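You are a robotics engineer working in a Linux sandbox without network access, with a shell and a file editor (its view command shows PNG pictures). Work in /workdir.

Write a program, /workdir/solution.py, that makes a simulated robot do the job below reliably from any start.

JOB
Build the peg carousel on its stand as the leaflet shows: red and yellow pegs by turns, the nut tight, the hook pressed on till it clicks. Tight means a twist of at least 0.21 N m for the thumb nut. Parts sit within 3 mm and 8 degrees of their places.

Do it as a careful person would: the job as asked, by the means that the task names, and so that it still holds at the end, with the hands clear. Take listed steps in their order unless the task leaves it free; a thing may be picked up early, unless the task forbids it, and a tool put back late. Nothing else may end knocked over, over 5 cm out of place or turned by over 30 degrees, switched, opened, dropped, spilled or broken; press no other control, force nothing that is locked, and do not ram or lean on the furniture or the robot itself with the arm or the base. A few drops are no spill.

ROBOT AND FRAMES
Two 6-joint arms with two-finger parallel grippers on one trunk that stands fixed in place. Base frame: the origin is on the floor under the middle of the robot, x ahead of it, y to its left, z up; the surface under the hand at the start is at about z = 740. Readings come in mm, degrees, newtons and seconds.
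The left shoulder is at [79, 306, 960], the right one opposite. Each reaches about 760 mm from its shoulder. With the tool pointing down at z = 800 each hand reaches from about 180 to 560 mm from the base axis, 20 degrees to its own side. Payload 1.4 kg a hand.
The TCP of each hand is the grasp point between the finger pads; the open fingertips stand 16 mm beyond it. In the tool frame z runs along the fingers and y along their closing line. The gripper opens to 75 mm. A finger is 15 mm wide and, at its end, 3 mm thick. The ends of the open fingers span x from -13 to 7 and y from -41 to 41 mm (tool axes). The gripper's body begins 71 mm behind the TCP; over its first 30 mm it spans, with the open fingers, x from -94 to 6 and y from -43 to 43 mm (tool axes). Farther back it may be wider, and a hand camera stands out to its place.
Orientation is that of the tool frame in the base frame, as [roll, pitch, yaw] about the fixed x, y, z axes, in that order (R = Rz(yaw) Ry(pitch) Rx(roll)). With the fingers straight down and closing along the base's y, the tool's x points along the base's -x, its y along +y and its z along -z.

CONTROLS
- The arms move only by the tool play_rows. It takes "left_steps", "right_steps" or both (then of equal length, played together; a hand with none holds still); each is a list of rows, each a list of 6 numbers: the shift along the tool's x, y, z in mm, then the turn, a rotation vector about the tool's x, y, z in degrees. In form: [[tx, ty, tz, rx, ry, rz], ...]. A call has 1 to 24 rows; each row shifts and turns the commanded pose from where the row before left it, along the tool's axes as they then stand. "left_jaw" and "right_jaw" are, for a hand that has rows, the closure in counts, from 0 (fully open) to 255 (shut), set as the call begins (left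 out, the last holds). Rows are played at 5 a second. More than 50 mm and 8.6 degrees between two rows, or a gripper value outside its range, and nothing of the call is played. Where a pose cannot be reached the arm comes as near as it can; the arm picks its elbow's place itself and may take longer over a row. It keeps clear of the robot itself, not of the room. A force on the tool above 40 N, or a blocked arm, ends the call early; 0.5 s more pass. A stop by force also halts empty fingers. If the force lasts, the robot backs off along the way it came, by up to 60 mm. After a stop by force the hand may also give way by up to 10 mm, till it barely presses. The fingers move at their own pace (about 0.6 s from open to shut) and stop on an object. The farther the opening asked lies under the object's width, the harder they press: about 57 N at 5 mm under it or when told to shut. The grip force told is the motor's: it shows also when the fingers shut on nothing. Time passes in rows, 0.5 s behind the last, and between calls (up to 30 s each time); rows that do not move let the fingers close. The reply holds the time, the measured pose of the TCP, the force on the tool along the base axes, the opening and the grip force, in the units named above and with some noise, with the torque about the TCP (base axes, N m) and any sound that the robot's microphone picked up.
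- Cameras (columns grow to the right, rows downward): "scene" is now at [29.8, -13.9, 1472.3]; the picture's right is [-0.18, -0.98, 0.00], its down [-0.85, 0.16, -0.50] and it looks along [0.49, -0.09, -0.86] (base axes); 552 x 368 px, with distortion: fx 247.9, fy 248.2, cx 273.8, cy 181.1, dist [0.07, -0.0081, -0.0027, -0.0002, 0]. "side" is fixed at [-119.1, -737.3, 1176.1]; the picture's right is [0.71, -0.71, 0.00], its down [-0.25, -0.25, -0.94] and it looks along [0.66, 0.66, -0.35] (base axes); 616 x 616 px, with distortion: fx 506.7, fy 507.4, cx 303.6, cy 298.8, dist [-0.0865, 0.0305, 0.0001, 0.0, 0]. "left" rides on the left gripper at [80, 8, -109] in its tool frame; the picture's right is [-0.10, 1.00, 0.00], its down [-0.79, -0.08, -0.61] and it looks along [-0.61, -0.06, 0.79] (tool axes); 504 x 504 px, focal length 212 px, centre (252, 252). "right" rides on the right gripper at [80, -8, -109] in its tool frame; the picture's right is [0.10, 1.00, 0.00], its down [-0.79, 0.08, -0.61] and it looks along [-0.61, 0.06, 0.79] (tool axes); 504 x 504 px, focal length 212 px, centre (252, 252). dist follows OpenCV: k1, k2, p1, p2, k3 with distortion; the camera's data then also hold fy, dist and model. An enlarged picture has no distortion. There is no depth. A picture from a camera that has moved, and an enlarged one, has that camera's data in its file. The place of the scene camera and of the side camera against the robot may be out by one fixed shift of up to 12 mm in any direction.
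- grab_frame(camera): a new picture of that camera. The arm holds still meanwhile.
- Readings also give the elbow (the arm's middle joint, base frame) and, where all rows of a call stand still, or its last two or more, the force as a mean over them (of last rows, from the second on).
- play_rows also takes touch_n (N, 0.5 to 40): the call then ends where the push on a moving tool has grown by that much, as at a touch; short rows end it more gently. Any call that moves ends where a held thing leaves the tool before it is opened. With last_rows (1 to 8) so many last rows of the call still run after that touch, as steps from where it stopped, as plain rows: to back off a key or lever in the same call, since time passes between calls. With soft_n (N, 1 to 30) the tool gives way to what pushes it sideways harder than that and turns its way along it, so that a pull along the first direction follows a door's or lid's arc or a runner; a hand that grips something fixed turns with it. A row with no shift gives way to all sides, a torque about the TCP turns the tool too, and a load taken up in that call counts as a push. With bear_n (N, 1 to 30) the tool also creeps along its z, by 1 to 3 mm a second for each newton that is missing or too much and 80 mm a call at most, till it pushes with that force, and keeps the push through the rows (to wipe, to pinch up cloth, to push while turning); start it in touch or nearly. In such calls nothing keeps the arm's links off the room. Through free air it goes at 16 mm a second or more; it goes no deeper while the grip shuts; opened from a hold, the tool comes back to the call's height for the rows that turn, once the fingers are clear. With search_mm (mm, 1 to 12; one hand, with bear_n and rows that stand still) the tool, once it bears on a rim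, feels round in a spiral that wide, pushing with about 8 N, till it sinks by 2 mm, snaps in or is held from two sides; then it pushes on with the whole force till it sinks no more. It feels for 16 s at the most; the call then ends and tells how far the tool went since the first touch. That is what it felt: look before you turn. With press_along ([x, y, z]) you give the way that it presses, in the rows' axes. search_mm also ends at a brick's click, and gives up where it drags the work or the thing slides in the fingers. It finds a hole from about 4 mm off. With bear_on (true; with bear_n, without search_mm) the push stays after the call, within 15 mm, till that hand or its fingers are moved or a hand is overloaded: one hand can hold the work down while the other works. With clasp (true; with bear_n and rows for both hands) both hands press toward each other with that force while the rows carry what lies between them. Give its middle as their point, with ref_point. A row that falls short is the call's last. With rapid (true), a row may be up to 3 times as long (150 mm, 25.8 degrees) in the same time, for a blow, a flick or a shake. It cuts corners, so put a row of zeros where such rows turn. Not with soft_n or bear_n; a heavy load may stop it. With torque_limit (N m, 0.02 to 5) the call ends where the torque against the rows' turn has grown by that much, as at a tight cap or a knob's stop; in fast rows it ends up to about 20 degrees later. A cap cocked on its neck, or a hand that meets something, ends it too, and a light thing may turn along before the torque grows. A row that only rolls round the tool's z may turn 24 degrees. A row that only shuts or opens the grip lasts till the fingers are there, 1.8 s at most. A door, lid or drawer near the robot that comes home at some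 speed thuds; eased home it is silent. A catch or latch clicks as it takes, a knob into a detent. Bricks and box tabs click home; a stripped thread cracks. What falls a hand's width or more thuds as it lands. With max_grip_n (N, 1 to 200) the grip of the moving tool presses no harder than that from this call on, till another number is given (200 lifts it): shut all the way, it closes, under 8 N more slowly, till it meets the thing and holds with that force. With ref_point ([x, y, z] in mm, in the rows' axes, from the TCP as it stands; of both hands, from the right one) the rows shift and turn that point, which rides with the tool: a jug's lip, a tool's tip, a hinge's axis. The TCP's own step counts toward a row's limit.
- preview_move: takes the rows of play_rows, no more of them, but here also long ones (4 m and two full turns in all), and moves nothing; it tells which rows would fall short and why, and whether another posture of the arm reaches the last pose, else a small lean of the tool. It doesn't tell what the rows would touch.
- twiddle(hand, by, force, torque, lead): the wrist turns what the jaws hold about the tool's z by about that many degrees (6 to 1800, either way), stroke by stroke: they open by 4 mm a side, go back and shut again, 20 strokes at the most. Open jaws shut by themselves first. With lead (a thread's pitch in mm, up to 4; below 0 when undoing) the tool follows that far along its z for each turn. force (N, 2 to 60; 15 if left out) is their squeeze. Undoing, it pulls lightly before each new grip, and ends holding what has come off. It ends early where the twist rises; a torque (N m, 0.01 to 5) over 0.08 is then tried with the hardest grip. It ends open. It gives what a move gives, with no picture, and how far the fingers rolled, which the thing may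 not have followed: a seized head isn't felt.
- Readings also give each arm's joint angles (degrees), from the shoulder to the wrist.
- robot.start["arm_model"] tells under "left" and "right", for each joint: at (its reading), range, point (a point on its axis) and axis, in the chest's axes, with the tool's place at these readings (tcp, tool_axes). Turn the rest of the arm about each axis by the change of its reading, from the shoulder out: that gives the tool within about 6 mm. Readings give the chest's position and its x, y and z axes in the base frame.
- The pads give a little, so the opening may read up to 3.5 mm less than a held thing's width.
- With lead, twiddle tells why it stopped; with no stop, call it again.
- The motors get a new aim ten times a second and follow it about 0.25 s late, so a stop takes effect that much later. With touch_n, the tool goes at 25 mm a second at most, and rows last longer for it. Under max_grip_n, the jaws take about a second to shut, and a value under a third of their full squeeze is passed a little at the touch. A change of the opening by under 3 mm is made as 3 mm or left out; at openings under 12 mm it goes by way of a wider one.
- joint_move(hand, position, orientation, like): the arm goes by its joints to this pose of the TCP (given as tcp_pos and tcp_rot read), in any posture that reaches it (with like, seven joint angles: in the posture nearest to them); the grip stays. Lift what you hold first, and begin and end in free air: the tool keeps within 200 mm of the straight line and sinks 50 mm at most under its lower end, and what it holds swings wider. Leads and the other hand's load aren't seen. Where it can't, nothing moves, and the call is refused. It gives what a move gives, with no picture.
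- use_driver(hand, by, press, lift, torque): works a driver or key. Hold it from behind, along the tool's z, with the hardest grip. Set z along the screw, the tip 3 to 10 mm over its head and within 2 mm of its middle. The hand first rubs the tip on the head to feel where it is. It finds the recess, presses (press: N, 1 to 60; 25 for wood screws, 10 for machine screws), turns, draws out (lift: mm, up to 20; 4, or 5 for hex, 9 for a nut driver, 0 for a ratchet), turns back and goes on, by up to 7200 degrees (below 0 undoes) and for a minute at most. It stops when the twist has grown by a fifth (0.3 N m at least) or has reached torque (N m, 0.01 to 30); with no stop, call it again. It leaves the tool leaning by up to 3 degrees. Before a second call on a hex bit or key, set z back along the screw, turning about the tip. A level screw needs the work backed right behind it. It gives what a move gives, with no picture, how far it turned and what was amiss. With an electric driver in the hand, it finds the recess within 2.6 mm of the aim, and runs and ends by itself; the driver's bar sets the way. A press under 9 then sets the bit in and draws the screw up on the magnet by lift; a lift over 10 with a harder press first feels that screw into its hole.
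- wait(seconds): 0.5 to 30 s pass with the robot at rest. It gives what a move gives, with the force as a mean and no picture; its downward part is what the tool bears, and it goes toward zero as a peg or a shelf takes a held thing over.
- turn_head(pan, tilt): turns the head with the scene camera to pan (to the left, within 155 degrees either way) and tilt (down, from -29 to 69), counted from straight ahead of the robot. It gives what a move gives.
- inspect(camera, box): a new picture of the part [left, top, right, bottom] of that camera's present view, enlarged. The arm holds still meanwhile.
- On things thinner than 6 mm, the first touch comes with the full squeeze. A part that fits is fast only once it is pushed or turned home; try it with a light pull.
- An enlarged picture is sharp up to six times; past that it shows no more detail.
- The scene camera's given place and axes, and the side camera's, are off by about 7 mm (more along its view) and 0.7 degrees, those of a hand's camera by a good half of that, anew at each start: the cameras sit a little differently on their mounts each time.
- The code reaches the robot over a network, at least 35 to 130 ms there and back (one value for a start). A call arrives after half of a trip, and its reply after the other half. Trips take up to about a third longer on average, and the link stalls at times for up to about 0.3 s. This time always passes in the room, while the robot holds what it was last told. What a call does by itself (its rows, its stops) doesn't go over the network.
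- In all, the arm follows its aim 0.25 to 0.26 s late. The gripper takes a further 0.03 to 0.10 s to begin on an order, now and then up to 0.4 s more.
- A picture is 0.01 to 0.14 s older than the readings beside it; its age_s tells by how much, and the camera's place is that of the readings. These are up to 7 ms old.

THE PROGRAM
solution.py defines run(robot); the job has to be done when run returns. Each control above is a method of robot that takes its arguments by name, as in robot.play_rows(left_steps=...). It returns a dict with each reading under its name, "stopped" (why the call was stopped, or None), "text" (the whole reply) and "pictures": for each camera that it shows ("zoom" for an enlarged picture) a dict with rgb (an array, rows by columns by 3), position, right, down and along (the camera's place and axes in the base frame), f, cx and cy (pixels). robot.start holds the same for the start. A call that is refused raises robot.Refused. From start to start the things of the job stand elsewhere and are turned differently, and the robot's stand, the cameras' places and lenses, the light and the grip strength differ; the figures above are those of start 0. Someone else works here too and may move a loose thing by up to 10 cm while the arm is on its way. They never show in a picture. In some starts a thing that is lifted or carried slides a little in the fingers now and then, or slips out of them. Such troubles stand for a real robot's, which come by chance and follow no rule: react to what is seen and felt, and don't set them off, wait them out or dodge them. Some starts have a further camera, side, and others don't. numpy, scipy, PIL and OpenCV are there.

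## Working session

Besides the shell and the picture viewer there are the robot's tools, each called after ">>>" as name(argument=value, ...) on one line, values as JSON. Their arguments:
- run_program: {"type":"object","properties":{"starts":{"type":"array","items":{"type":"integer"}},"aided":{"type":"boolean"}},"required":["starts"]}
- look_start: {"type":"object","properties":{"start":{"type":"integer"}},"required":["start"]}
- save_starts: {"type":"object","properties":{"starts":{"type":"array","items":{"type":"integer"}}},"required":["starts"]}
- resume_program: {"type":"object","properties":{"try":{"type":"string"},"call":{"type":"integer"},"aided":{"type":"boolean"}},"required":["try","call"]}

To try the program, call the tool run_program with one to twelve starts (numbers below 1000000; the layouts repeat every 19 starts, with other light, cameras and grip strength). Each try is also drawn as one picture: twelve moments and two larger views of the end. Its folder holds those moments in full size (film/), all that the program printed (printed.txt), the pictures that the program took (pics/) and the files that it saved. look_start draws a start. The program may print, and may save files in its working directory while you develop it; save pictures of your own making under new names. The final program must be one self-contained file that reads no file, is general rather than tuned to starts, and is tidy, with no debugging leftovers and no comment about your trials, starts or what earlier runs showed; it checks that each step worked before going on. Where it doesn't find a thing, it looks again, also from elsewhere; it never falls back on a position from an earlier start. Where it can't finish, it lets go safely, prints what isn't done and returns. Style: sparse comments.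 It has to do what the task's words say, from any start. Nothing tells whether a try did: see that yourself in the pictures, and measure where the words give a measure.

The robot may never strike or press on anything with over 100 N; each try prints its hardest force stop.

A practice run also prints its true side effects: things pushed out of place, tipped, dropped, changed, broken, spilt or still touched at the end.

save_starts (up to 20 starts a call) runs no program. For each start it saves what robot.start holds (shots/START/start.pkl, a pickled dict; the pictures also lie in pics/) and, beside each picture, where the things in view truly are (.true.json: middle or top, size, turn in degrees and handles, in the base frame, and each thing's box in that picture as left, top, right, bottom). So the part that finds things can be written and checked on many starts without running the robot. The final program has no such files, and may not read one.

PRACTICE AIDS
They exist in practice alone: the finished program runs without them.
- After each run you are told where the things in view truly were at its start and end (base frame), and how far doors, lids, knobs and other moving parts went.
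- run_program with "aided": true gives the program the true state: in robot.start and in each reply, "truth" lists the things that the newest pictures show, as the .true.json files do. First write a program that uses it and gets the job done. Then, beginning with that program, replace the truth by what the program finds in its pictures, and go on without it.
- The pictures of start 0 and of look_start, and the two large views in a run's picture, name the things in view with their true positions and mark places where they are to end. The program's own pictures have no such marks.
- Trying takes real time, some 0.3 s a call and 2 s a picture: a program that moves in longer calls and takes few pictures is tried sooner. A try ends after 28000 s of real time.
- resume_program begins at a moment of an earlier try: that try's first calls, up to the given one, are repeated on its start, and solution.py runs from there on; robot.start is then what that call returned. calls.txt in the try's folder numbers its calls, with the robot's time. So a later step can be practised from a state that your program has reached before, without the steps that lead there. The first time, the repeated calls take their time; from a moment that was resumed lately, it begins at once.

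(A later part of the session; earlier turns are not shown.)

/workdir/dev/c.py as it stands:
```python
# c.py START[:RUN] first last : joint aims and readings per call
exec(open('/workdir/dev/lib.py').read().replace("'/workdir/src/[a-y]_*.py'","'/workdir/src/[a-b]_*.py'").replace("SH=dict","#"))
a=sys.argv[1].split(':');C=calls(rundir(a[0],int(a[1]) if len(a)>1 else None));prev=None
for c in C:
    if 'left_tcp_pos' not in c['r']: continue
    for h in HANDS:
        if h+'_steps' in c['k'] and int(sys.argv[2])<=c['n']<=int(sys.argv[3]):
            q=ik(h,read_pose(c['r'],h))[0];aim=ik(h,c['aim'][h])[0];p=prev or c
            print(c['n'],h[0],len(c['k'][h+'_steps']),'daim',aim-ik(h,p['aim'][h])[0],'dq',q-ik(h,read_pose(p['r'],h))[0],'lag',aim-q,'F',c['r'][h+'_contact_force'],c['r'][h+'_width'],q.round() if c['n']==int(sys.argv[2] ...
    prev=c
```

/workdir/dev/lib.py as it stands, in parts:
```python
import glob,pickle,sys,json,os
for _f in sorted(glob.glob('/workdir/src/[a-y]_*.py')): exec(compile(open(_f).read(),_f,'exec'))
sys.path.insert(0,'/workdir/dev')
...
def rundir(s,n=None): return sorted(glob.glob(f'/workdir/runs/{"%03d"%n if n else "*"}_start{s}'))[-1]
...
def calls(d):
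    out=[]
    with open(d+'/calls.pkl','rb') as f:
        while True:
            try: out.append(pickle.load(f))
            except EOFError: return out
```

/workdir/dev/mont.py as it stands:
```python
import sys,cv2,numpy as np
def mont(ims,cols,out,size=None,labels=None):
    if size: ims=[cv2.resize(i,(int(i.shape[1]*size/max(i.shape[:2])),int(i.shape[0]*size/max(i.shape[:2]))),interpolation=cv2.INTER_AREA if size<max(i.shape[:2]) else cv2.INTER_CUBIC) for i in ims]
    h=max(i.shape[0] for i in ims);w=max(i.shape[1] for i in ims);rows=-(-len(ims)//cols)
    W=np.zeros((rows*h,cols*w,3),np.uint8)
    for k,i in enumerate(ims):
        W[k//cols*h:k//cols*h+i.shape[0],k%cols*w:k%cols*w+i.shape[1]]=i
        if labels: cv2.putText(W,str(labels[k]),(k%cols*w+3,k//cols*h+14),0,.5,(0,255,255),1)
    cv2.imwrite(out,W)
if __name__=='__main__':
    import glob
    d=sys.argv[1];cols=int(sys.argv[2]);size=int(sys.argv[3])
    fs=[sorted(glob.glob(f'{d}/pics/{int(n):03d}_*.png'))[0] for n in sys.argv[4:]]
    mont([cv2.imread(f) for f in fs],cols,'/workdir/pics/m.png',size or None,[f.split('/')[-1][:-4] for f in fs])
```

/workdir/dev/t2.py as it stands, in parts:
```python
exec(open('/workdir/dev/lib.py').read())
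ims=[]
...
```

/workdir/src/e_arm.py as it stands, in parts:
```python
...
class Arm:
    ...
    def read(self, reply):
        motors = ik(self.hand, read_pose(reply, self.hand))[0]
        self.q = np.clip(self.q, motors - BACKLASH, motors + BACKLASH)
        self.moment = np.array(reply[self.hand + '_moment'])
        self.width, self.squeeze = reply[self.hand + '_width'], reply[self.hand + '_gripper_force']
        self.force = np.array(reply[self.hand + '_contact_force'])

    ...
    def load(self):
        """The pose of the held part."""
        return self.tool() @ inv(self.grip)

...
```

View /workdir/pics/m.png

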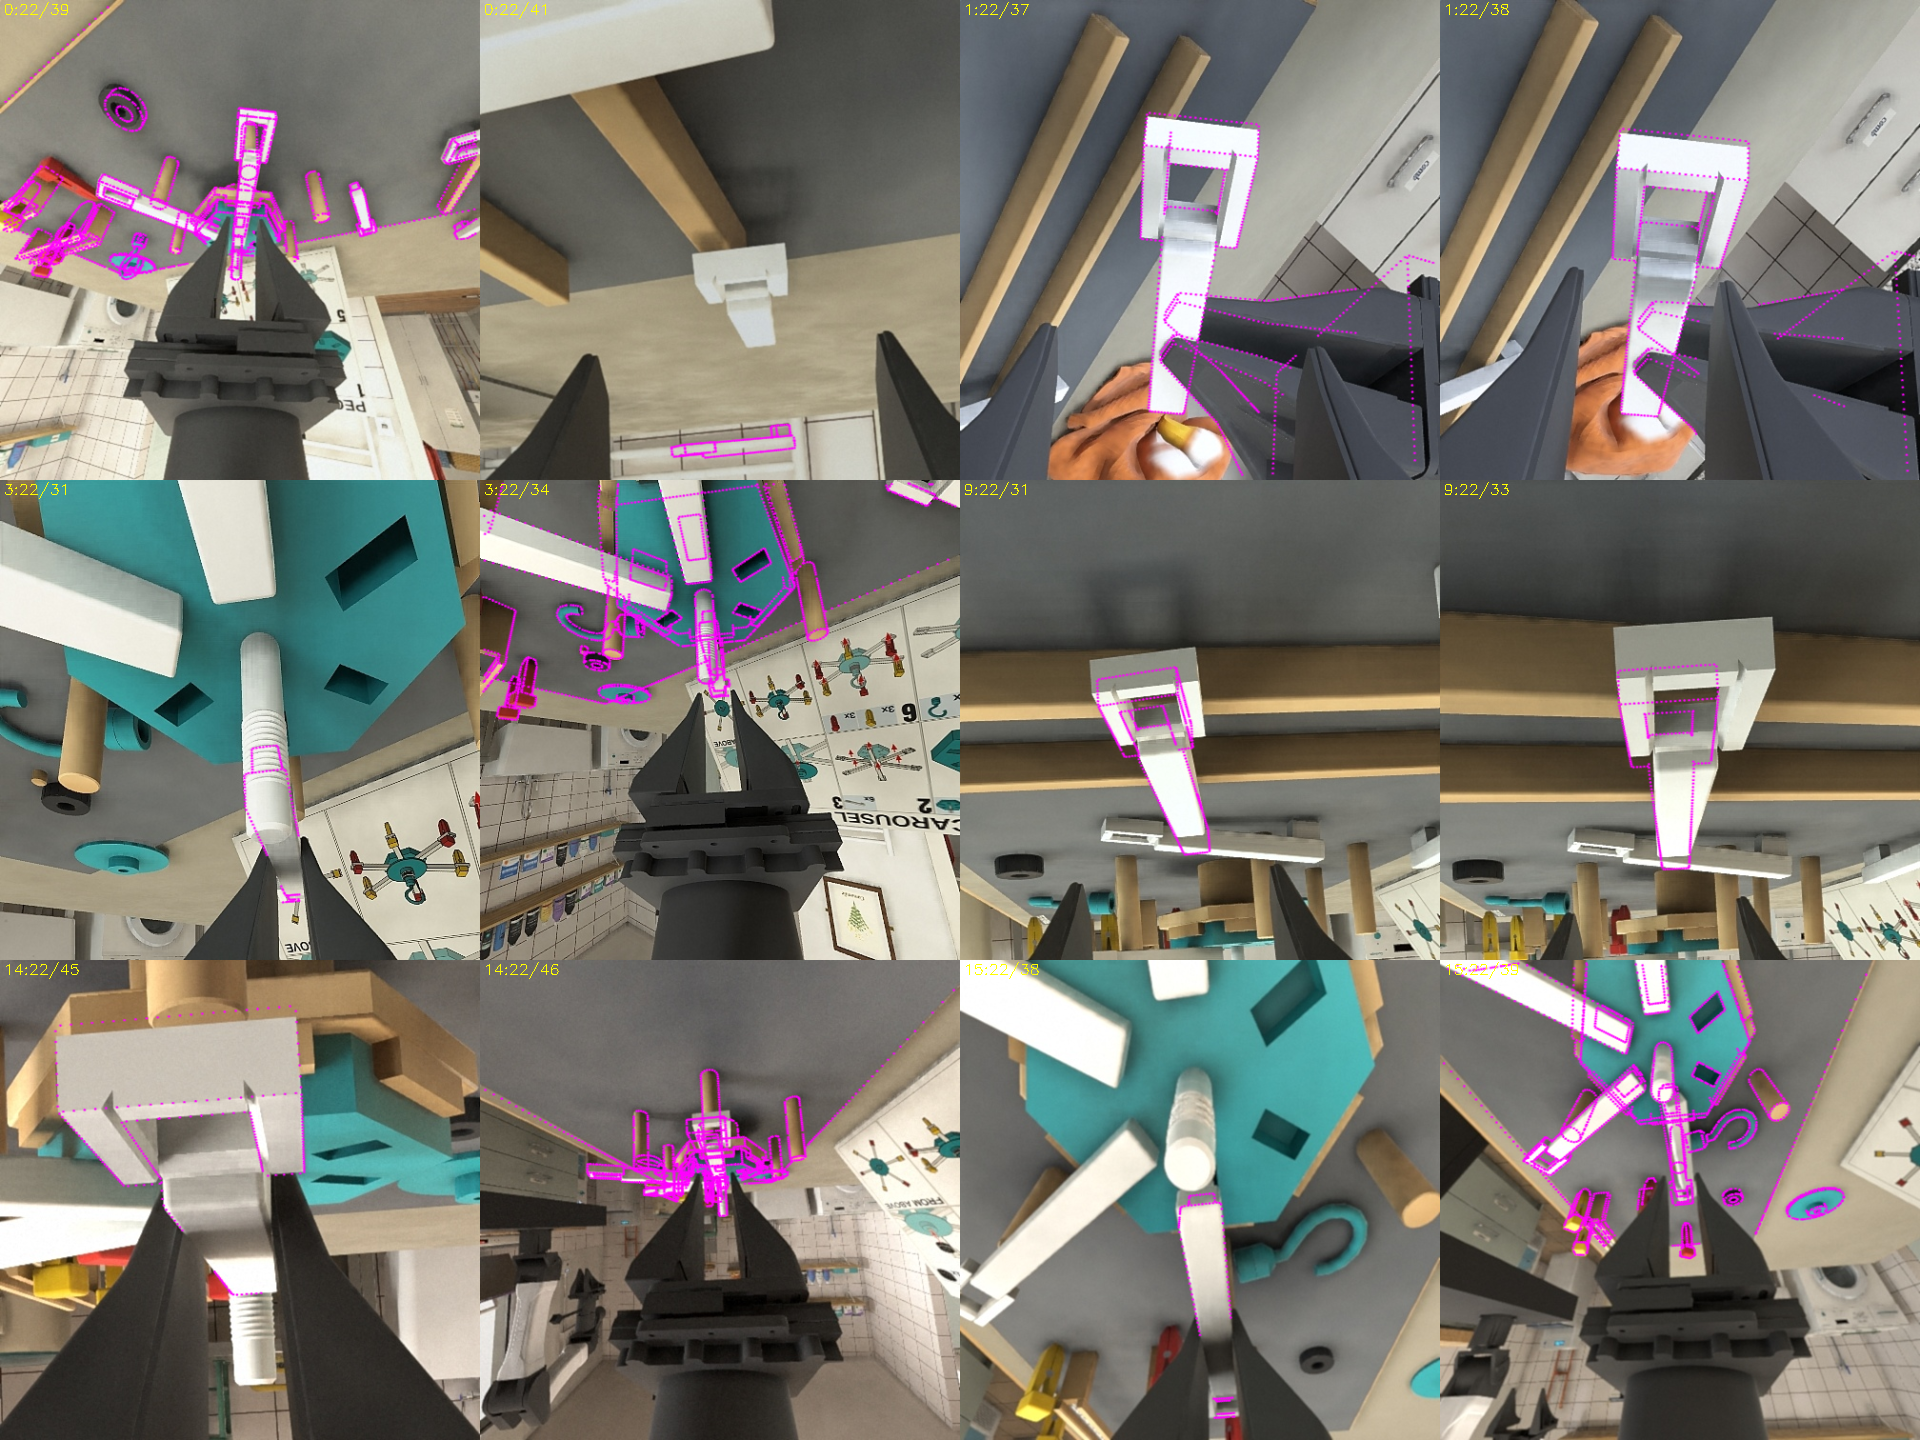

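```bash
cd /workdir; show(){ echo "=== $1"; sed -n "$2p" runs/022_start$1/out.txt | grep -v "STATE\|travel\|plan " | cut -c1-165; }; show 17 132,193;  show 11 158,189
```

```text
=== 17
222 323s look right sup 1.00 n 41 tries 0 doubt 8 [ 1.72  2.02  0.9   0.21  0.02 -0.03]  [v054]
223 323s examine cover mean 0.83 sup 0.93 [-0.97  3.33  0.84  0.8   0.02  0.39]  [v055]
233 333s refit cover [0.71 0.38] [ 0.19 -0.08  0.55  0.15 -0.12 -0.22]  [v056]
234 334s grip width 28.3 of 30.0 [ 1.11  0.5   2.92  0.13 -0.39  0.08] 
236 336s held cover ['0.72'] [-1.19  0.01 -0.43  0.14 -0.45 -0.15]  [v057]
239 345s look right sup 0.70 n 1107 tries 0 doubt 6 [ 2.92 -0.83 -2.55 -0.5  -0.29 -0.45]  [v058]
240 345s held cover ['0.79'] [ 0.95 -0.04  0.37 -0.08 -0.43  0.08]  [v059]
240 345s hub [-0.15 -0.06  0.    0.    0.    0.11] [0.58 0.11] 
243 350s enter ('cover', 0) left 0.8 [ 0.24 -0.03  0.84  0.12 -0.11 -0.08] [-0.5  -0.43 30.18 -0.08  0.08  0.06] [0.2 0.3 1.6] 
244 352s down [-0.48 -0.4  -0.15  0.09 -0.02  0.06] [ 0.  -0.5  2.7] 
247 356s look right sup 0.70 n 1204 tries 0 doubt 4 [ 0.96  1.05 -1.81 -0.32  0.04 -0.26]  [v060]
248 356s sits ('cover', 0) [0.65 0.52 0.06 0.23 0.05 0.13] [0.86 0.41] 
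254 376s look left sup 0.72 n 660 tries 0 doubt 4 [-1.14  1.03 -1.36  0.34  0.04 -0.23]  [v061]
255 376s examine nut mean 0.60 sup 0.77 [-0.03 -0.51 -0.54 -0.3  -0.67  0.04]  [v062]
260 382s refit nut [0.74 0.43] [ 0.   -0.76  0.16  0.25 -0.28 -0.01]  [v063]
261 383s grip width 28.0 of 29.0 [-0.91  1.78 -0.27 -0.09  0.56 -0.1 ] 
263 385s held nut ['0.88'] [-0.3  -0.01  0.49  0.02  0.98 -0.  ]  [v064]
265 388s look left sup 0.88 n 1266 tries 0 doubt 4 [-0.29  0.57  0.12 -0.01 -0.01 -0.18]  [v065]
266 388s held nut ['0.99'] [-0.69 -0.04 -0.21  0.15  1.14 -0.03]  [v066]
266 388s hub [-0.   -0.08 -0.   -0.   -0.    0.  ] [0.81 0.3 ] 
272 395s enter ('nut', 0) left 0.4 [ 0.17 -0.02 -0.06  0.03 -0.04  0.05] [-0.12 -0.07 15.2   0.   -0.   -0.03] [1.1 0.2 1.2] 
273 396s down [ 0.99 -0.26  6.88 -0.03 -0.2  -0.01] [ 1.4  0.1 10.2] 
276 400s look left sup 0.88 n 1394 tries 0 doubt 2 [ 0.14  0.07 -0.38 -0.04 -0.1  -0.08]  [v067]
277 400s sits ('nut', 0) [ 1.03 -0.21  0.2   0.31  0.11  0.03] [0.78 0.21] 
277 400s stroke left [  1.    0.   17.8   0.  180.    0. ] 105.0 -125.0 
280 408s !! play_rows None ['left hand out of reach, approached as far as the arm can: row 1 (row 1: joint 6 at its end (1 is at the shoulder); short by 1.0 mm and 3
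281 408s look left sup 0.83 n 1194 tries 0 doubt 4 [-0.82  1.08  0.22  0.19 -0.14 -0.3 ]  [v068]
282 408s refit nut [0.57 0.2 ] [-0.61  0.38  1.49 -0.12 -0.   -0.  ]  [v069]
284 410s look left sup 0.80 n 1249 tries 0 doubt 3 [-0.06  0.82 -0.1   0.13 -0.16 -0.19]  [v070]
285 410s refit nut [0.59 0.21] [ 0.16  0.18 -0.03 -0.14 -0.01 -0.01]  [v071]
296 420s regrip gap 8.34 False [ -3.4   -2.44   3.13  -2.16  -0.52 -15.21] [ -2.75  -4.4    7.38  -2.06  -2.12 -25.31] 28.3 13.5 
298 427s turned 230.0 [ 2.71  2.65  5.16  1.15 -2.12 -8.4 ] [1.6 1.7 3.9] [-0.07  0.    0.11] 28.3 
299 429s !! play_rows None ['left hand out of reach, approached as far as the arm can: row 1 (row 1: joint 6 at its end (1 is at the shoulder); short by 5.0 mm and 4
302 436s look left sup 0.74 n 1142 tries 0 doubt 2 [ 0.61  1.31  0.52  0.04 -0.12  0.07]  [v072]
303 436s refit nut [0.58 0.24] [-0.64  0.03 -0.8  -0.37 -0.06  0.01]  [v073]
315 447s regrip gap 7.53 False [-2.42 -6.86 -0.55 -2.09  0.69 -1.27] [  0.46 -11.19   0.23  -3.42  -0.09  -1.98] 28.0 13.2 
317 454s turned 230.0 [ 4.76  6.72 -0.34  1.1  -1.66 -0.04] [ 7.6  1.4 -0.2] [0.11 0.08 0.09] 27.7 
321 463s look left sup 0.75 n 1141 tries 0 doubt 2 [ 0.09  0.33  0.03  0.02 -0.01 -0.01]  [v074]
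322 463s refit nut [0.57 0.24] [ 0.45  0.05 -1.01 -0.25 -0.07  0.  ]  [v075]
334 473s regrip gap 6.52 False [-3.31 -6.79 -0.72 -1.67  0.56 -0.62] [ 0.18 -9.98  0.17 -2.72 -0.33 -1.26] 28.0 12.8 
336 480s turned 230.0 [ 3.75  5.83  0.1   0.95 -1.51 -0.12] [3.  2.3 0.7] [ 0.04 -0.06  0.09] 27.7 
340 488s look left sup 0.73 n 1142 tries 0 doubt 2 [-0.1   0.38 -0.13  0.02  0.   -0.04]  [v076]
341 488s refit nut [0.6  0.22] [ 0.02 -0.07 -0.4  -0.3  -0.07 -0.  ]  [v077]
353 498s regrip gap 6.13 False [-3.95 -7.22 -2.06 -1.86  0.93 -0.69] [  0.51 -10.25  -1.67  -2.7   -0.15  -1.25] 28.3 12.7 
355 506s turned 230.0 [ 3.05  5.48  0.05  0.76 -1.01 -0.02] [7.6 1.  1.8] [0.16 0.09 0.11] 28.0 
359 514s look left sup 0.70 n 1154 tries 0 doubt 2 [ 0.13  0.36 -0.24  0.08 -0.   -0.02]  [v078]
360 514s refit nut [0.61 0.2 ] [-0.26 -0.02 -1.52 -0.36 -0.03  0.01]  [v079]
371 523s regrip gap 4.61 False [-1.23 -6.69  0.45 -1.69  0.32 -0.74] [  1.3  -11.07   1.73  -2.87  -0.38  -1.44] 28.0 12.6 
373 531s turned 230.0 [ 4.57  7.27  0.9   1.23 -1.51  0.02] [1.5 2.  1.2] [ 0.09 -0.1   0.09] 27.7 
377 539s look left sup 0.43 n 1279 tries 4 doubt 3 [0. 0. 0. 0. 0. 0.]  [v080]
378 539s refit nut [0.03 0.06] [-0.09  0.01  0.   -0.   -0.02  0.  ]  [v081]
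378 539s TROUBLE the nut is not seen on the stud 
=== 11
289 433s look right sup 0.89 n 142 tries 0 doubt 5 [ 0.26  0.14  0.64  0.26 -0.   -0.05]  [v066]
290 433s examine cover mean 0.98 sup 0.87 [-0.35  0.19  0.13  0.06 -0.11  1.59]  [v067]
300 442s refit cover [0.86 0.5 ] [ 0.53 -0.64  0.67 -0.02 -0.   -0.19]  [v068]
301 444s grip width 28.3 of 30.0 [ 1.39  0.9   0.28  0.09 -0.55  0.24] 
303 446s held cover ['0.91'] [-0.06 -0.03  0.4   0.   -0.15  0.01]  [v069]
305 450s look right sup 0.76 n 1138 tries 0 doubt 4 [-1.7  -1.59 -0.66 -0.34 -0.06  0.73]  [v070]
306 450s held cover ['0.87'] [-0.26 -0.03 -0.07 -0.02  0.06  0.09]  [v071]
306 450s hub [ 0.92 -0.16  0.    0.   -0.    0.45] [0.71 0.12] 
318 461s enter ('cover', 0) left 1.6 [ 0.7   0.18  0.69 -0.05 -0.13 -0.01] [-1.24 -0.49 28.14 -0.26  0.26  0.03] [0.7 0.3 2.5] 
319 464s down [ 0.13  0.96  7.39  0.18 -0.16  0.07] [-0.4  0.4  6.6] 
322 467s look right sup 0.72 n 1299 tries 0 doubt 3 [-0.06 -0.14 -1.49 -0.25  0.03  0.02]  [v072]
323 467s sits ('cover', 0) [ 0.05  0.39  0.35 -0.22  0.75 -0.02] [0.08 0.16] 
323 467s TROUBLE a cover does not sit 
338 475s hub [ 0.79  0.03  0.   -0.    0.   -0.11] [0.96 0.37] 
338 475s sits ('cover', 0) [ 0.37  0.26  0.25 -0.24 -0.14 -0.01] [0.27 0.26] 
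338 475s sits ('arm', 90) [-0.29  0.18 -0.26 -0.75 -0.8   0.32] [0.92 0.16] 
338 475s sits ('arm', 210) [ 0.   -0.94 -0.02 -0.04 -0.92  1.07] [0.93 0.08] 
338 475s sits ('arm', 330) [-0.1   0.34 -0.12  0.5   0.04  0.54] [0.86 0.13] 
338 475s sits ('arm', 150) [-0.29 -0.18 -0.24  0.37 -0.89  0.33] [0.93 0.19] 
338 475s sits ('arm', 270) [-0.26 -0.57 -0.2   0.65 -0.71 -0.35] [0.9  0.16] 
338 475s sits ('arm', 30) [ 0.47 -0.83  0.28  0.63 -0.21 -1.55] [0.29 0.03] 
338 475s survey [('hook', [50.0, -223.0, 8.0]), ('red', [-163.0, 38.0, 32.0]), ('red', [-54.0, -320.0, 37.0]), ('red', [-18.0, -283.0, 32.0]), ('yellow', [-140.0, -1
342 492s look left sup 0.62 n 588 tries 4 doubt 4 [ 0.81  0.44  0.22  0.11  0.42 -0.17]  [v074]
343 492s examine arm mean 0.90 sup 0.12 [ 36.71 -26.09   2.75  70.53  55.07  30.57]  [v075]
343 492s TROUBLE a arm is not where it was 
```

```bash
cd /workdir; export OMP_NUM_THREADS=1; cat > dev/rt.py <<'E'
exec(open('/workdir/dev/lib.py').read().replace("'/workdir/src/[a-y]_*.py'","'/workdir/src/[a-b]_*.py'").replace("SH=dict","#"))
for s in sys.argv[1:]:
    a=s.split(':');C=calls(rundir(a[0],int(a[1]) if len(a)>1 else None));tot={}
    for c in C: t=tot.setdefault(c['name'],[0,0]);t[0]+=1;t[1]+=c['t1']-c['t0']
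    all_=C[-1]['t1']-C[0]['t0']
    print(s,'real %.0f own %.0f sim %.0f'%(all_,all_-sum(t[1] for t in tot.values()),[c for c in C if 'time_s' in c['r']][-1]['r']['time_s']),{k:(v[0],round(v[1])) for k,v in tot.items()})
E
python3 dev/rt.py 1:22 5:22 17:22 2:22
```

```text
1:22 real 3237 own 303 sim 1521 {'play_rows': (750, 2538), 'turn_head': (1, 2), 'inspect': (191, 221), 'grab_frame': (108, 144), 'wait': (10, 30)}
5:22 real 1246 own 158 sim 466 {'play_rows': (233, 790), 'turn_head': (1, 2), 'inspect': (173, 242), 'grab_frame': (42, 53)}
17:22 real 3159 own 351 sim 1191 {'play_rows': (489, 2433), 'turn_head': (1, 2), 'inspect': (247, 248), 'grab_frame': (68, 85), 'wait': (9, 40)}
2:22 real 3294 own 342 sim 1624 {'play_rows': (725, 2651), 'turn_head': (1, 2), 'inspect': (204, 195), 'grab_frame': (100, 99), 'wait': (2, 5)}
```

```bash
cd /workdir; export OMP_NUM_THREADS=1; grep "!!" runs/022_start17/out.txt | head -4; grep "!!" runs/022_start1/out.txt | head -2; python3 dev/c.py 17:22 279 320 | cut -c1-230; python3 - <<'E'
import pickle
s=pickle.load(open('/workdir/shots/0/start.pkl','rb'))
for h in ('left','right'):
    print([ (j['range']) for j in s['arm_model'][h]['joints']] if 'joints' in s['arm_model'][h] else s['arm_model'][h])
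E
```

```text
123 188s !! play_rows None ['heard: thud'] 
280 408s !! play_rows None ['left hand out of reach, approached as far as the arm can: row 1 (row 1: joint 6 at its end (1 is at the shoulder); short by 1.0 mm and 3.0 degrees)'] 
299 429s !! play_rows None ['left hand out of reach, approached as far as the arm can: row 1 (row 1: joint 6 at its end (1 is at the shoulder); short by 5.0 mm and 4.0 degrees)'] 
589 798s !! play_rows stopped in row 17 (left hand): the held thing left the tool; the commanded pose is now the measured one [] 
722 1104s !! play_rows None ['right hand out of reach, approached as far as the arm can: row 19 (row 19: joint 4 at its end (1 is at the shoulder); short by 3.0 mm and 4.0 degrees)'] 
1012 1469s !! play_rows None ['right hand out of reach, approached as far as the arm can: row 1 (row 1: joint 1, 4 at its end (1 is at the shoulder); short by 26.0 mm and 2.0 degrees)'] 
279 l 24 daim [   6.49   -4.44    9.63    4.22   -0.51 -129.24] dq [   6.15   -3.65    8.55    3.65    0.13 -117.92] lag [  0.3   -0.92   1.01   0.71  -0.73 -11.36] F [-1.7, -0.6, -0.2] 45.9 [  -3.   11.  111.   53.   -1. -117.]
280 l 4 daim [0. 0. 0. 0. 0. 0.] dq [-0.01 -0.06  0.06 -0.09 -0.05 -0.  ] lag [  0.31  -0.86   0.95   0.8   -0.69 -11.36] F [1.3, -0.5, -0.8] 45.9 
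283 l 8 daim [ 1.37  7.22  0.52 -6.89  0.28 21.97] dq [ 0.93  6.26  0.34 -5.6  -0.01 20.68] lag [  0.75   0.1    1.14  -0.49  -0.4  -10.07] F [-4.3, -1.0, 0.7] 45.9 
286 l 1 daim [ 0.67 -1.06  0.05  1.22  1.81  3.19] dq [ 0.59 -0.04 -0.03  0.33  1.21  3.02] lag [ 0.83 -0.92  1.22  0.39  0.2  -9.89] F [-1.7, -0.4, -0.3] 45.9 
287 l 1 daim [ 0.46  1.56 -1.67 -1.02  0.62  1.28] dq [ 0.3   0.82 -1.37 -0.2   0.93  1.04] lag [ 1.   -0.18  0.91 -0.43 -0.1  -9.65] F [-2.2, -1.0, 1.5] 45.9 
288 l 1 daim [ 0.19 -1.    0.45  1.3  -0.42  0.53] dq [ 0.17 -0.12 -0.06  0.59 -0.15  0.59] lag [ 1.01 -1.07  1.42  0.28 -0.38 -9.7 ] F [0.1, -1.3, -0.2] 45.9 
289 l 1 daim [ 0.08 -0.13 -0.16 -0.12  0.78  0.23] dq [ 0.1   0.04 -0.01  0.06  0.53  0.37] lag [ 0.99 -1.24  1.27  0.11 -0.12 -9.85] F [-1.6, -1.1, -0.6] 45.9 
290 l 1 daim [ 0.1  -0.1  -0.   -0.64 -0.53  0.19] dq [ 0.04  0.02 -0.05 -0.07  0.02  0.34] lag [  1.04  -1.36   1.31  -0.47  -0.68 -10.  ] F [-2.8, -0.7, -0.8] 45.9 
291 l 1 daim [ 0.03 -0.07 -0.03 -0.06 -0.18  0.14] dq [ 0.09 -0.02 -0.01 -0.06 -0.1   0.09] lag [ 0.99 -1.42  1.3  -0.46 -0.76 -9.95] F [-0.7, -0.7, -1.2] 45.9 
292 l 1 daim [ 0.   -0.08  0.02  0.19 -0.16  0.03] dq [ 0.14 -0.03  0.02  0.02  0.01  0.14] lag [  0.86  -1.46   1.31  -0.29  -0.93 -10.06] F [0.8, -0.1, -0.8] 45.9 
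293 l 1 daim [ 0.03 -0.07 -0.01  0.11 -0.12  0.07] dq [ 0.02 -0.11 -0.04  0.05 -0.2   0.03] lag [  0.87  -1.42   1.34  -0.23  -0.85 -10.02] F [3.6, -0.5, -1.0] 45.9 
294 l 1 daim [-0.03  0.58 -0.01  0.09  0.35 -0.02] dq [-0.02  0.03  0.05 -0.09  0.1  -0.03] lag [  0.86  -0.87   1.28  -0.06  -0.6  -10.01] F [1.8, -0.4, -0.3] 45.9 
295 l 1 daim [-0.01  0.36  0.01  0.03  0.22 -0.01] dq [ 0.    0.08 -0.02  0.14  0.    0.  ] lag [  0.85  -0.59   1.31  -0.17  -0.38 -10.02] F [-3.2, -0.7, -0.8] 45.9 
296 l 2 daim [-0.86  0.33 -1.21  0.13  0.2   9.99] dq [-0.62  0.15 -1.27 -0.34  0.23  9.77] lag [ 0.61 -0.42  1.37  0.3  -0.41 -9.79] F [-6.0, -0.7, -0.4] 28.3 
297 l 24 daim [-15.02  -1.92   3.4   -1.17  -1.23 199.73] dq [-14.88   3.26  -4.49   1.8   -3.74 144.5 ] lag [ 0.47 -5.59  9.25 -2.67  2.1  45.44] F [6.6, 2.6, 2.9] 28.3 
298 l 7 daim [0. 0. 0. 0. 0. 0.] dq [-0.03 -7.75 10.83 -3.9  -0.27 53.74] lag [ 0.5   2.16 -1.57  1.23  2.38 -8.3 ] F [1.6, 1.7, 3.9] 28.3 
299 l 2 daim [-0.2  -2.39  1.65 -1.23 -2.47  8.27] dq [-0.27 -0.11  0.22 -0.07  1.45  0.15] lag [ 0.57 -0.12 -0.14  0.07 -1.55 -0.18] F [3.1, -0.8, 1.0] 46.2 
300 l 24 daim [  13.82    2.1    -2.63    1.6     0.13 -224.55] dq [  13.02   12.05  -13.96    5.91    2.47 -168.99] lag [  1.37 -10.06  11.19  -4.24  -3.88 -55.74] F [1.2, 0.4, -0.4] 46.2 
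301 l 7 daim [0. 0. 0. 0. 0. 0.] dq [  1.01  -8.22  11.24  -3.41  -1.32 -54.17] lag [ 0.35 -1.84 -0.05 -0.83 -2.57 -1.57] F [1.1, 1.2, -0.6] 46.2 
304 l 1 daim [ 0.76 -0.48 -0.74 -0.47  1.4   0.5 ] dq [ 0.34 -0.76  0.11 -0.56  0.59  0.  ] lag [ 0.78 -1.56 -0.9  -0.74 -1.75 -1.08] F [4.2, -0.8, -0.5] 46.2 
305 l 1 daim [ 0.09  2.12 -0.25 -0.28  0.19  0.04] dq [-0.    0.69 -0.02 -0.29  0.11 -0.1 ] lag [ 0.87 -0.13 -1.13 -0.72 -1.67 -0.94] F [-5.7, -0.4, 0.2] 46.2 
306 l 1 daim [ 0.03 -1.33 -0.27  0.3   0.05  0.01] dq [-0.06 -0.02 -0.58 -0.   -0.07  0.03] lag [ 0.96 -1.44 -0.83 -0.42 -1.55 -0.96] F [3.6, 0.5, -2.2] 46.2 
307 l 1 daim [-0.01 -0.43  1.48  1.02 -0.01  0.03] dq [ 0.07 -0.32  1.01  0.33  0.09  0.08] lag [ 0.89 -1.54 -0.36  0.27 -1.65 -1.02] F [1.6, 0.4, -0.6] 46.2 
308 l 1 daim [ 0.01 -0.28 -0.7  -1.11  0.01 -0.04] dq [ 0.01 -0.03 -0.1  -0.06 -0.06 -0.09] lag [ 0.89 -1.79 -0.96 -0.78 -1.58 -0.96] F [-1.0, 0.7, -1.9] 46.2 
309 l 1 daim [-0.   -0.25 -0.   -0.29 -0.   -0.01] dq [-0.02 -0.23  0.09 -0.27 -0.02 -0.03] lag [ 0.91 -1.81 -1.05 -0.8  -1.56 -0.94] F [-1.3, -0.1, -1.6] 46.2 
310 l 1 daim [ 0.   -0.11 -0.47 -0.17 -0.   -0.01] dq [ 0.05 -0.21 -0.54 -0.27  0.33  0.01] lag [ 0.85 -1.71 -0.98 -0.7  -1.89 -0.97] F [-3.8, -0.1, -1.4] 46.2 
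311 l 1 daim [0.02 2.25 0.4  1.17 0.07 0.05] dq [-0.11  0.73  0.08  0.33  0.02  0.02] lag [ 0.99 -0.19 -0.65  0.14 -1.84 -0.95] F [-2.9, 1.2, 1.5] 46.2 
312 l 1 daim [ 0.02 -1.29 -0.2  -0.06  0.02  0.02] dq [ 0.21 -0.08 -0.15  0.3   0.12  0.  ] lag [ 0.8  -1.4  -0.71 -0.22 -1.94 -0.93] F [-0.5, -0.5, -0.8] 46.2 
313 l 1 daim [ 0.03 -0.32 -0.22 -0.51  0.04  0.02] dq [ 0.03 -0.03 -0.18  0.02 -0.05  0.03] lag [ 0.79 -1.69 -0.74 -0.74 -1.85 -0.94] F [-1.2, -0.8, -1.4] 46.2 
314 l 1 daim [-0.81  1.3   0.68  0.58  1.73  0.86] dq [-0.38  0.17  0.02 -0.65  1.35  0.55] lag [ 0.36 -0.56 -0.08  0.48 -1.47 -0.63] F [-2.4, 0.8, -0.9] 30.8 
316 l 24 daim [-13.98  -1.14   1.48  -0.94  -1.11 214.73] dq [-13.24   6.15  -8.56   3.16  -4.84 167.49] lag [-0.38 -7.78  9.93 -3.34  2.23 46.52] F [3.1, 4.9, 0.6] 27.7 
317 l 6 daim [0. 0. 0. 0. 0. 0.] dq [-0.52 -7.43  9.96 -4.5  -0.1  46.82] lag [ 0.14 -0.35 -0.03  1.16  2.33 -0.3 ] F [7.6, 1.4, -0.2] 27.7 
318 l 1 daim [ 0.17 -0.04 -0.09 -1.29 -2.42  0.23] dq [-0.2   0.07  0.15 -0.16  1.48  0.21] lag [ 0.51 -0.46 -0.27  0.03 -1.57 -0.28] F [3.1, -1.1, -0.2] 45.6 
319 l 24 daim [  13.48   -0.27   -0.84    1.67    0.04 -216.55] dq [  12.58    9.38  -12.34    5.7     1.06 -161.25] lag [  1.41 -10.11  11.23  -4.01  -2.59 -55.58] F [6.8, 0.5, -0.1] 45.6 
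320 l 7 daim [0. 0. 0. 0. 0. 0.] dq [  1.11  -8.17  11.11  -3.08   0.19 -53.72] lag [ 0.3  -1.94  0.13 -0.93 -2.78 -1.87] F [0.9, -0.1, 0.2] 45.6 
{'at': [-16.73, 7.51, 0.0, 88.3, 84.28, 91.13, -16.18], 'range': [[-148.0, 173.0], [-88.0, 118.0], [0.0, 0.0], [2.0, 175.0], [-88.0, 88.0], [2.0, 178.0], [-118.0, 118.0]], 'point': [[60.0, 300.0, -40.9], [79.2, 305.7, 0.0], [79.2, 305.7, 0.0], [112.2, 315.7, 261.7], [351.4, 387.6, 296.6], [389.2, 398.9, 222.6], [351.1, 388.2, 187.3]], 'axis': [[0.0, 0.0, -1.0], [-0.2878, 0.9577, 0.0], [0.0, 0.0, 0.0], [-0.2878, 0.9577, 0.0], [-0.2878, 0.9577, 0.0], [0.9577, 0.2878, -0.0015], [0.0071, -0.0184, 0.9998]], 'slides': [False, False, False, False, False, False, False], 'tcp': [306.1, 390.2, 56.7], 'tool_axes': [[-0.9999, -0.0096, 0.007], [-0.0095, 0.9998, 0.0185], [-0.0071, 0.0184, -0.9998]]}
{'at': [2.86, 10.17, 0.0, 85.31, 84.08, 89.39, 2.79], 'range': [[-148.0, 173.0], [-88.0, 118.0], [0.0, 0.0], [2.0, 175.0], [-88.0, 88.0], [2.0, 178.0], [-118.0, 118.0]], 'point': [[60.0, -300.0, -40.9], [80.0, -299.0, 0.0], [80.0, -299.0, 0.0], [126.5, -296.6, 259.9], [375.8, -284.2, 296.2], [415.8, -282.2, 222.5], [376.6, -283.8, 186.9]], 'axis': [[0.0, 0.0, 1.0], [-0.05, 0.9988, 0.0], [0.0, 0.0, 0.0], [-0.05, 0.9988, 0.0], [-0.05, 0.9988, 0.0], [-0.9987, -0.05, -0.0076], [0.0071, 0.011, -0.9999]], 'slides': [False, False, False, False, False, False, False], 'tcp': [333.6, -282.4, 55.6], 'tool_axes': [[-1.0, -0.0013, -0.0071], [-0.0014, 0.9999, 0.011], [0.0071, 0.011, -0.9999]]}
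```

```bash
cd /workdir; show(){ echo "=== $1"; sed -n "$2p" runs/022_start$1/out.txt | grep -v "STATE\|travel\|plan \|look\|refit" | cut -c1-175; }; show 1 372,498
```

```text
=== 1
671 1042s grip width 28.4 of 30.0 [ 2.09  0.11  1.7   0.03 -0.59  0.04] 
673 1044s held cover ['0.86'] [-0.76  0.    0.08 -0.08 -0.06  0.07]  [v156]
677 1052s held cover ['0.85'] [ 0.13  0.06 -0.19 -0.07 -0.08  0.1 ]  [v158]
677 1052s hub [ 0.6   0.54  0.    0.    0.   -0.57] [0.59 0.1 ] 
688 1062s enter ('cover', 0) left 0.9 [-0.39  0.1  -0.48  0.01  0.1   0.03] [-0.89 -0.08 28.9  -0.07  0.33  0.02] [0.5 0.2 1.8] 
689 1065s down [-0.34  0.15  0.42  0.04  0.05  0.02] [-2.6 -0.8  4.3] 
693 1069s sits ('cover', 0) [ 0.47  0.46 -0.03  0.13 -0.2  -0.  ] [0.94 0.5 ] 
697 1073s examine nut mean 0.41 sup 0.67 [ 0.33  0.32 -0.63  0.72 -0.88 -0.18]  [v161]
703 1080s grip width 27.1 of 29.0 [ 0.77 -0.51  0.8  -0.09 -0.86  0.06] 
705 1082s held nut ['1.00'] [-0.89  0.01  0.17 -0.01  1.35  0.01]  [v163]
708 1085s held nut ['1.00'] [ 0.27  0.07 -0.21 -0.21 -1.01  0.1 ]  [v165]
708 1085s hub [0.49 0.44 0.   0.   0.   0.03] [0.95 0.34] 
715 1093s enter ('nut', 0) left 0.4 [-0.18  0.04  0.44  0.06  0.02 -0.07] [-0.01  0.11 17.04  0.18 -0.26 -0.07] [-2.9 -2.3  1.7] 
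716 1095s down [ 0.42  0.32  8.65  0.11 -0.08 -0.09] [1.6 1.1 8.2] 
720 1098s sits ('nut', 0) [ 0.78  0.08 -0.26 -0.7   0.93 -0.16] [0.91 0.28] 
720 1098s stroke right [ -3.07   0.    19.08   0.   165.     0.  ] 105.0 -55.0 
722 1104s !! play_rows None ['right hand out of reach, approached as far as the arm can: row 19 (row 19: joint 4 at its end (1 is at the shoulder); short by 3.0 mm and 4.0 deg
739 1117s regrip gap 8.68 False [ -2.57  -7.49  -6.72  -4.1   -4.42 -20.03] [ -4.91 -15.27  -5.39  -6.5   -4.71 -33.06] 27.6 12.4 
740 1122s turned 160.0 [ -4.34   8.09  -6.19   0.14   0.87 -12.34] [-7.7 -1.3 -0.3] [ 0.11 -0.04  0.08] 27.5 
756 1139s regrip gap 7.40 False [  4.32  -5.63   1.68  -3.38  -5.83 -19.98] [ -3.18 -13.29   0.34  -6.23  -5.06 -33.07] 27.2 11.1 
757 1145s turned 160.0 [ -1.64   7.31  -2.37  -0.03   0.34 -12.42] [0.2 3.3 1.8] [-0.05  0.04  0.  ] 26.6 
772 1161s regrip gap 6.97 False [  3.99  -5.08   0.43  -3.24  -5.4  -19.68] [ -3.55 -11.44  -0.6   -5.88  -4.45 -32.49] 28.3 6.2 
773 1166s turned 160.0 [ -2.11   5.48  -3.9   -0.24   0.38 -12.38] [-12.2  -3.3  -0.2] [ 0.01 -0.1  -0.01] 27.8 
789 1183s regrip gap 6.02 False [  3.17  -5.31  -0.62  -3.17  -5.36 -20.07] [ -2.78 -13.55  -1.39  -5.7   -4.69 -33.09] 27.9 12.3 
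790 1188s turned 160.0 [ -1.55   5.59  -4.85  -0.23   0.42 -12.35] [1.4 2.3 1.9] [0.08 0.09 0.05] 27.7 
805 1205s regrip gap 5.78 False [  3.47  -5.07   0.57  -3.3   -5.21 -19.69] [ -3.51 -12.65  -0.64  -5.87  -4.27 -32.55] 28.3 5.9 
806 1210s turned 160.0 [ -2.54   5.76  -3.86  -0.28   0.34 -12.12] [-7.3 -1.9  0.4] [0.09 0.01 0.08] 27.6 
822 1226s regrip gap 4.98 False [  1.25  -5.33   0.05  -3.74  -4.12 -19.59] [ -3.76 -12.55   0.01  -6.3   -3.69 -32.6 ] 28.1 7.6 
823 1232s turned 160.0 [ -1.86   4.89  -2.74  -0.39   0.4  -12.28] [-0.3  1.8  1.8] [0.01 0.02 0.09] 27.8 
838 1248s regrip gap 4.44 False [ -1.22  -7.68  -5.48  -3.86  -4.4  -19.56] [ -5.21 -15.98  -5.55  -6.44  -4.31 -32.54] 27.3 11.0 
839 1253s turned 160.0 [ -3.45   8.04  -7.26   0.1    0.85 -12.11] [0.4 1.7 0.9] [0.12 0.07 0.05] 26.8 
854 1270s regrip gap 4.06 False [  1.    -6.48  -3.2   -3.61  -4.64 -19.65] [ -4.4  -12.4   -3.19  -5.95  -4.09 -32.63] 27.7 11.2 
855 1275s turned 160.0 [ -1.61   6.22  -5.76  -0.18   0.54 -12.59] [2.7 4.6 1.7] [0.14 0.04 0.1 ] 27.5 
870 1291s regrip gap 3.26 False [  1.49  -5.49   0.11  -3.4   -4.63 -19.67] [ -3.94 -12.69  -2.14  -5.7   -3.95 -32.71] 27.8 13.0 
871 1296s turned 160.0 [ -2.92   6.38  -5.1   -0.11   0.83 -12.44] [-10.6  -4.4   0.6] [0.11 0.01 0.06] 27.5 
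887 1313s regrip gap 2.86 False [ -2.51  -7.41  -5.43  -4.    -3.8  -19.47] [ -4.82 -14.93  -5.22  -6.41  -4.04 -32.55] 27.4 12.3 
888 1318s turned 160.0 [ -3.93   8.26  -6.4    0.1    0.87 -12.24] [-5.8  0.1  0. ] [0.04 0.04 0.05] 26.6 
903 1335s regrip gap 2.31 False [  3.83  -4.96   2.58  -3.3   -5.14 -19.61] [ -3.24 -12.61   1.39  -5.75  -4.06 -32.49] 27.6 12.9 
904 1340s turned 160.0 [ -2.7    6.09  -1.43   0.     0.28 -12.35] [-8.4 -2.5  0.7] [0.06 0.16 0.08] 27.5 
920 1357s regrip gap 1.52 False [  0.35  -5.85  -1.37  -3.73  -4.05 -19.66] [ -4.04 -13.5   -0.58  -6.28  -3.65 -32.48] 26.9 10.3 
921 1362s turned 160.0 [ -3.2    8.72  -3.16   0.12   0.83 -12.17] [-7.6 -1.5  0.4] [0.07 0.02 0.05] 25.5 
936 1379s regrip gap 1.39 True [  2.08  -5.13   0.99  -3.53  -4.62 -19.67] [ -3.67 -11.16  -0.7   -5.49  -3.82 -32.3 ] 27.9 36.4 
937 1380s twist 101.5 -0.15 [  0.19  -9.66   0.13  -2.49  -1.35 -13.35] 27.9 
938 1381s twist 98.0 0.00 [  0.45  -8.63  -0.03  -2.54  -0.66 -12.35] 27.9 
939 1382s twist 94.5 0.02 [  0.1   -8.53   0.03  -2.61  -0.32 -11.93] 27.9 
940 1383s twist 84.5 0.02 [ -1.49  -8.61  -0.08  -2.54  -0.37 -12.24] 27.9 
941 1384s twist 74.5 0.02 [ -2.83  -7.97  -0.65  -2.67  -0.07 -12.03] 27.9 
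942 1385s twist 64.5 0.05 [ -3.1   -7.63  -0.65  -2.61   0.42 -11.68] 27.9 
943 1386s twist 54.5 0.00 [ -5.    -7.18  -0.89  -2.02   0.53 -11.85] 27.9 
944 1387s twist 44.5 0.03 [ -5.59  -6.65  -0.99  -2.03   1.   -11.68] 27.9 
945 1388s twist 34.5 0.01 [ -6.39  -4.96  -0.67  -2.22   0.99 -11.57] 27.9 
946 1389s twist 24.5 0.03 [ -6.98  -3.92  -1.07  -1.52   1.   -11.31] 27.9 
947 1390s twist 14.5 -0.02 [ -7.24  -3.5   -1.46  -1.13   1.05 -11.44] 27.9 
948 1391s twist 4.5 0.01 [ -6.86  -2.11  -0.89  -0.59   1.28 -11.4 ] 27.9 
949 1392s twist -5.5 -0.01 [ -7.23  -0.28  -0.92   0.24   1.43 -10.97] 27.9 
950 1393s twist -15.5 0.00 [ -5.81   0.11  -2.3   -1.42   1.1  -11.44] 27.9 
951 1394s twist -25.5 0.05 [ -5.47   1.13  -1.5   -0.62   0.56 -11.34] 27.9 
952 1395s twist -35.5 -0.02 [ -4.99   2.44  -0.45   0.82   0.92 -11.29] 27.9 
953 1396s twist -45.5 -0.02 [ -2.91   2.24  -0.87   0.99   0.47 -10.85] 27.8 
954 1397s twist -55.0 -0.04 [ -1.17   2.36  -1.    -0.11   0.79 -11.94] 27.8 
969 1413s regrip gap 0.63 True [  2.06  -5.03  -1.83  -3.44  -4.4  -19.43] [ -3.14 -11.12  -4.71  -5.44  -3.62 -31.94] 28.2 36.7 
970 1414s twist 101.5 -0.11 [ -0.41  -8.53  -4.89  -2.62  -1.08 -13.52] 28.2 
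971 1415s twist 98.0 0.01 [ -0.35  -8.97  -4.84  -2.54  -0.75 -12.05] 28.2 
972 1416s twist 94.5 0.05 [ -0.59  -8.12  -3.83  -2.52  -0.36 -11.91] 28.2 
973 1417s twist 84.5 -0.03 [ -3.45  -8.21  -3.29  -2.61   0.7  -11.9 ] 28.1 
974 1418s twist 74.5 0.03 [ -3.41  -7.75  -4.26  -2.32   0.26 -11.85] 28.1 
975 1419s twist 64.5 0.00 [ -4.11  -7.47  -4.17  -2.58   0.83 -11.81] 28.1 
976 1420s twist 54.5 0.03 [ -5.49  -6.81  -4.8   -2.19   0.78 -12.03] 28.1 
977 1421s twist 44.5 -0.01 [ -5.95  -6.32  -4.5   -1.94   1.17 -11.9 ] 28.1 
978 1422s twist 34.5 0.02 [ -6.87  -3.49  -2.79  -1.99   1.31 -11.2 ] 28.1 
979 1423s twist 24.5 0.04 [ -8.08  -2.78  -4.28  -1.34   1.35 -11.59] 28.1 
980 1424s twist 14.5 -0.01 [ -7.61  -1.46  -3.72  -0.58   1.22 -11.53] 28.1 
981 1425s twist 4.5 -0.01 [ -7.43  -0.53  -4.57   0.55   1.69 -10.55] 28.1 
982 1426s twist -5.5 0.02 [ -6.67   0.03  -5.43  -1.19   1.2  -11.53] 28.1 
983 1427s twist -15.5 0.04 [ -5.97   2.08  -2.75  -0.29   1.04 -11.39] 28.1 
984 1428s twist -25.5 -0.02 [  3.2   -4.62   5.65  -0.43  -1.13 -12.41] 28.1 
985 1429s twist -35.5 -0.06 [ 14.84  -4.54   2.36  -0.81  -3.5  -11.85] 28.1 
986 1430s twist -45.5 -0.05 [  1.75  -6.12   1.92  -1.92  -0.84 -12.2 ] 28.1 
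987 1431s twist -55.0 -0.03 [  5.34  -1.05  11.4   -0.93  -2.4  -12.17] 28.1 
991 1437s TROUBLE the nut is not seen on the stud 
```

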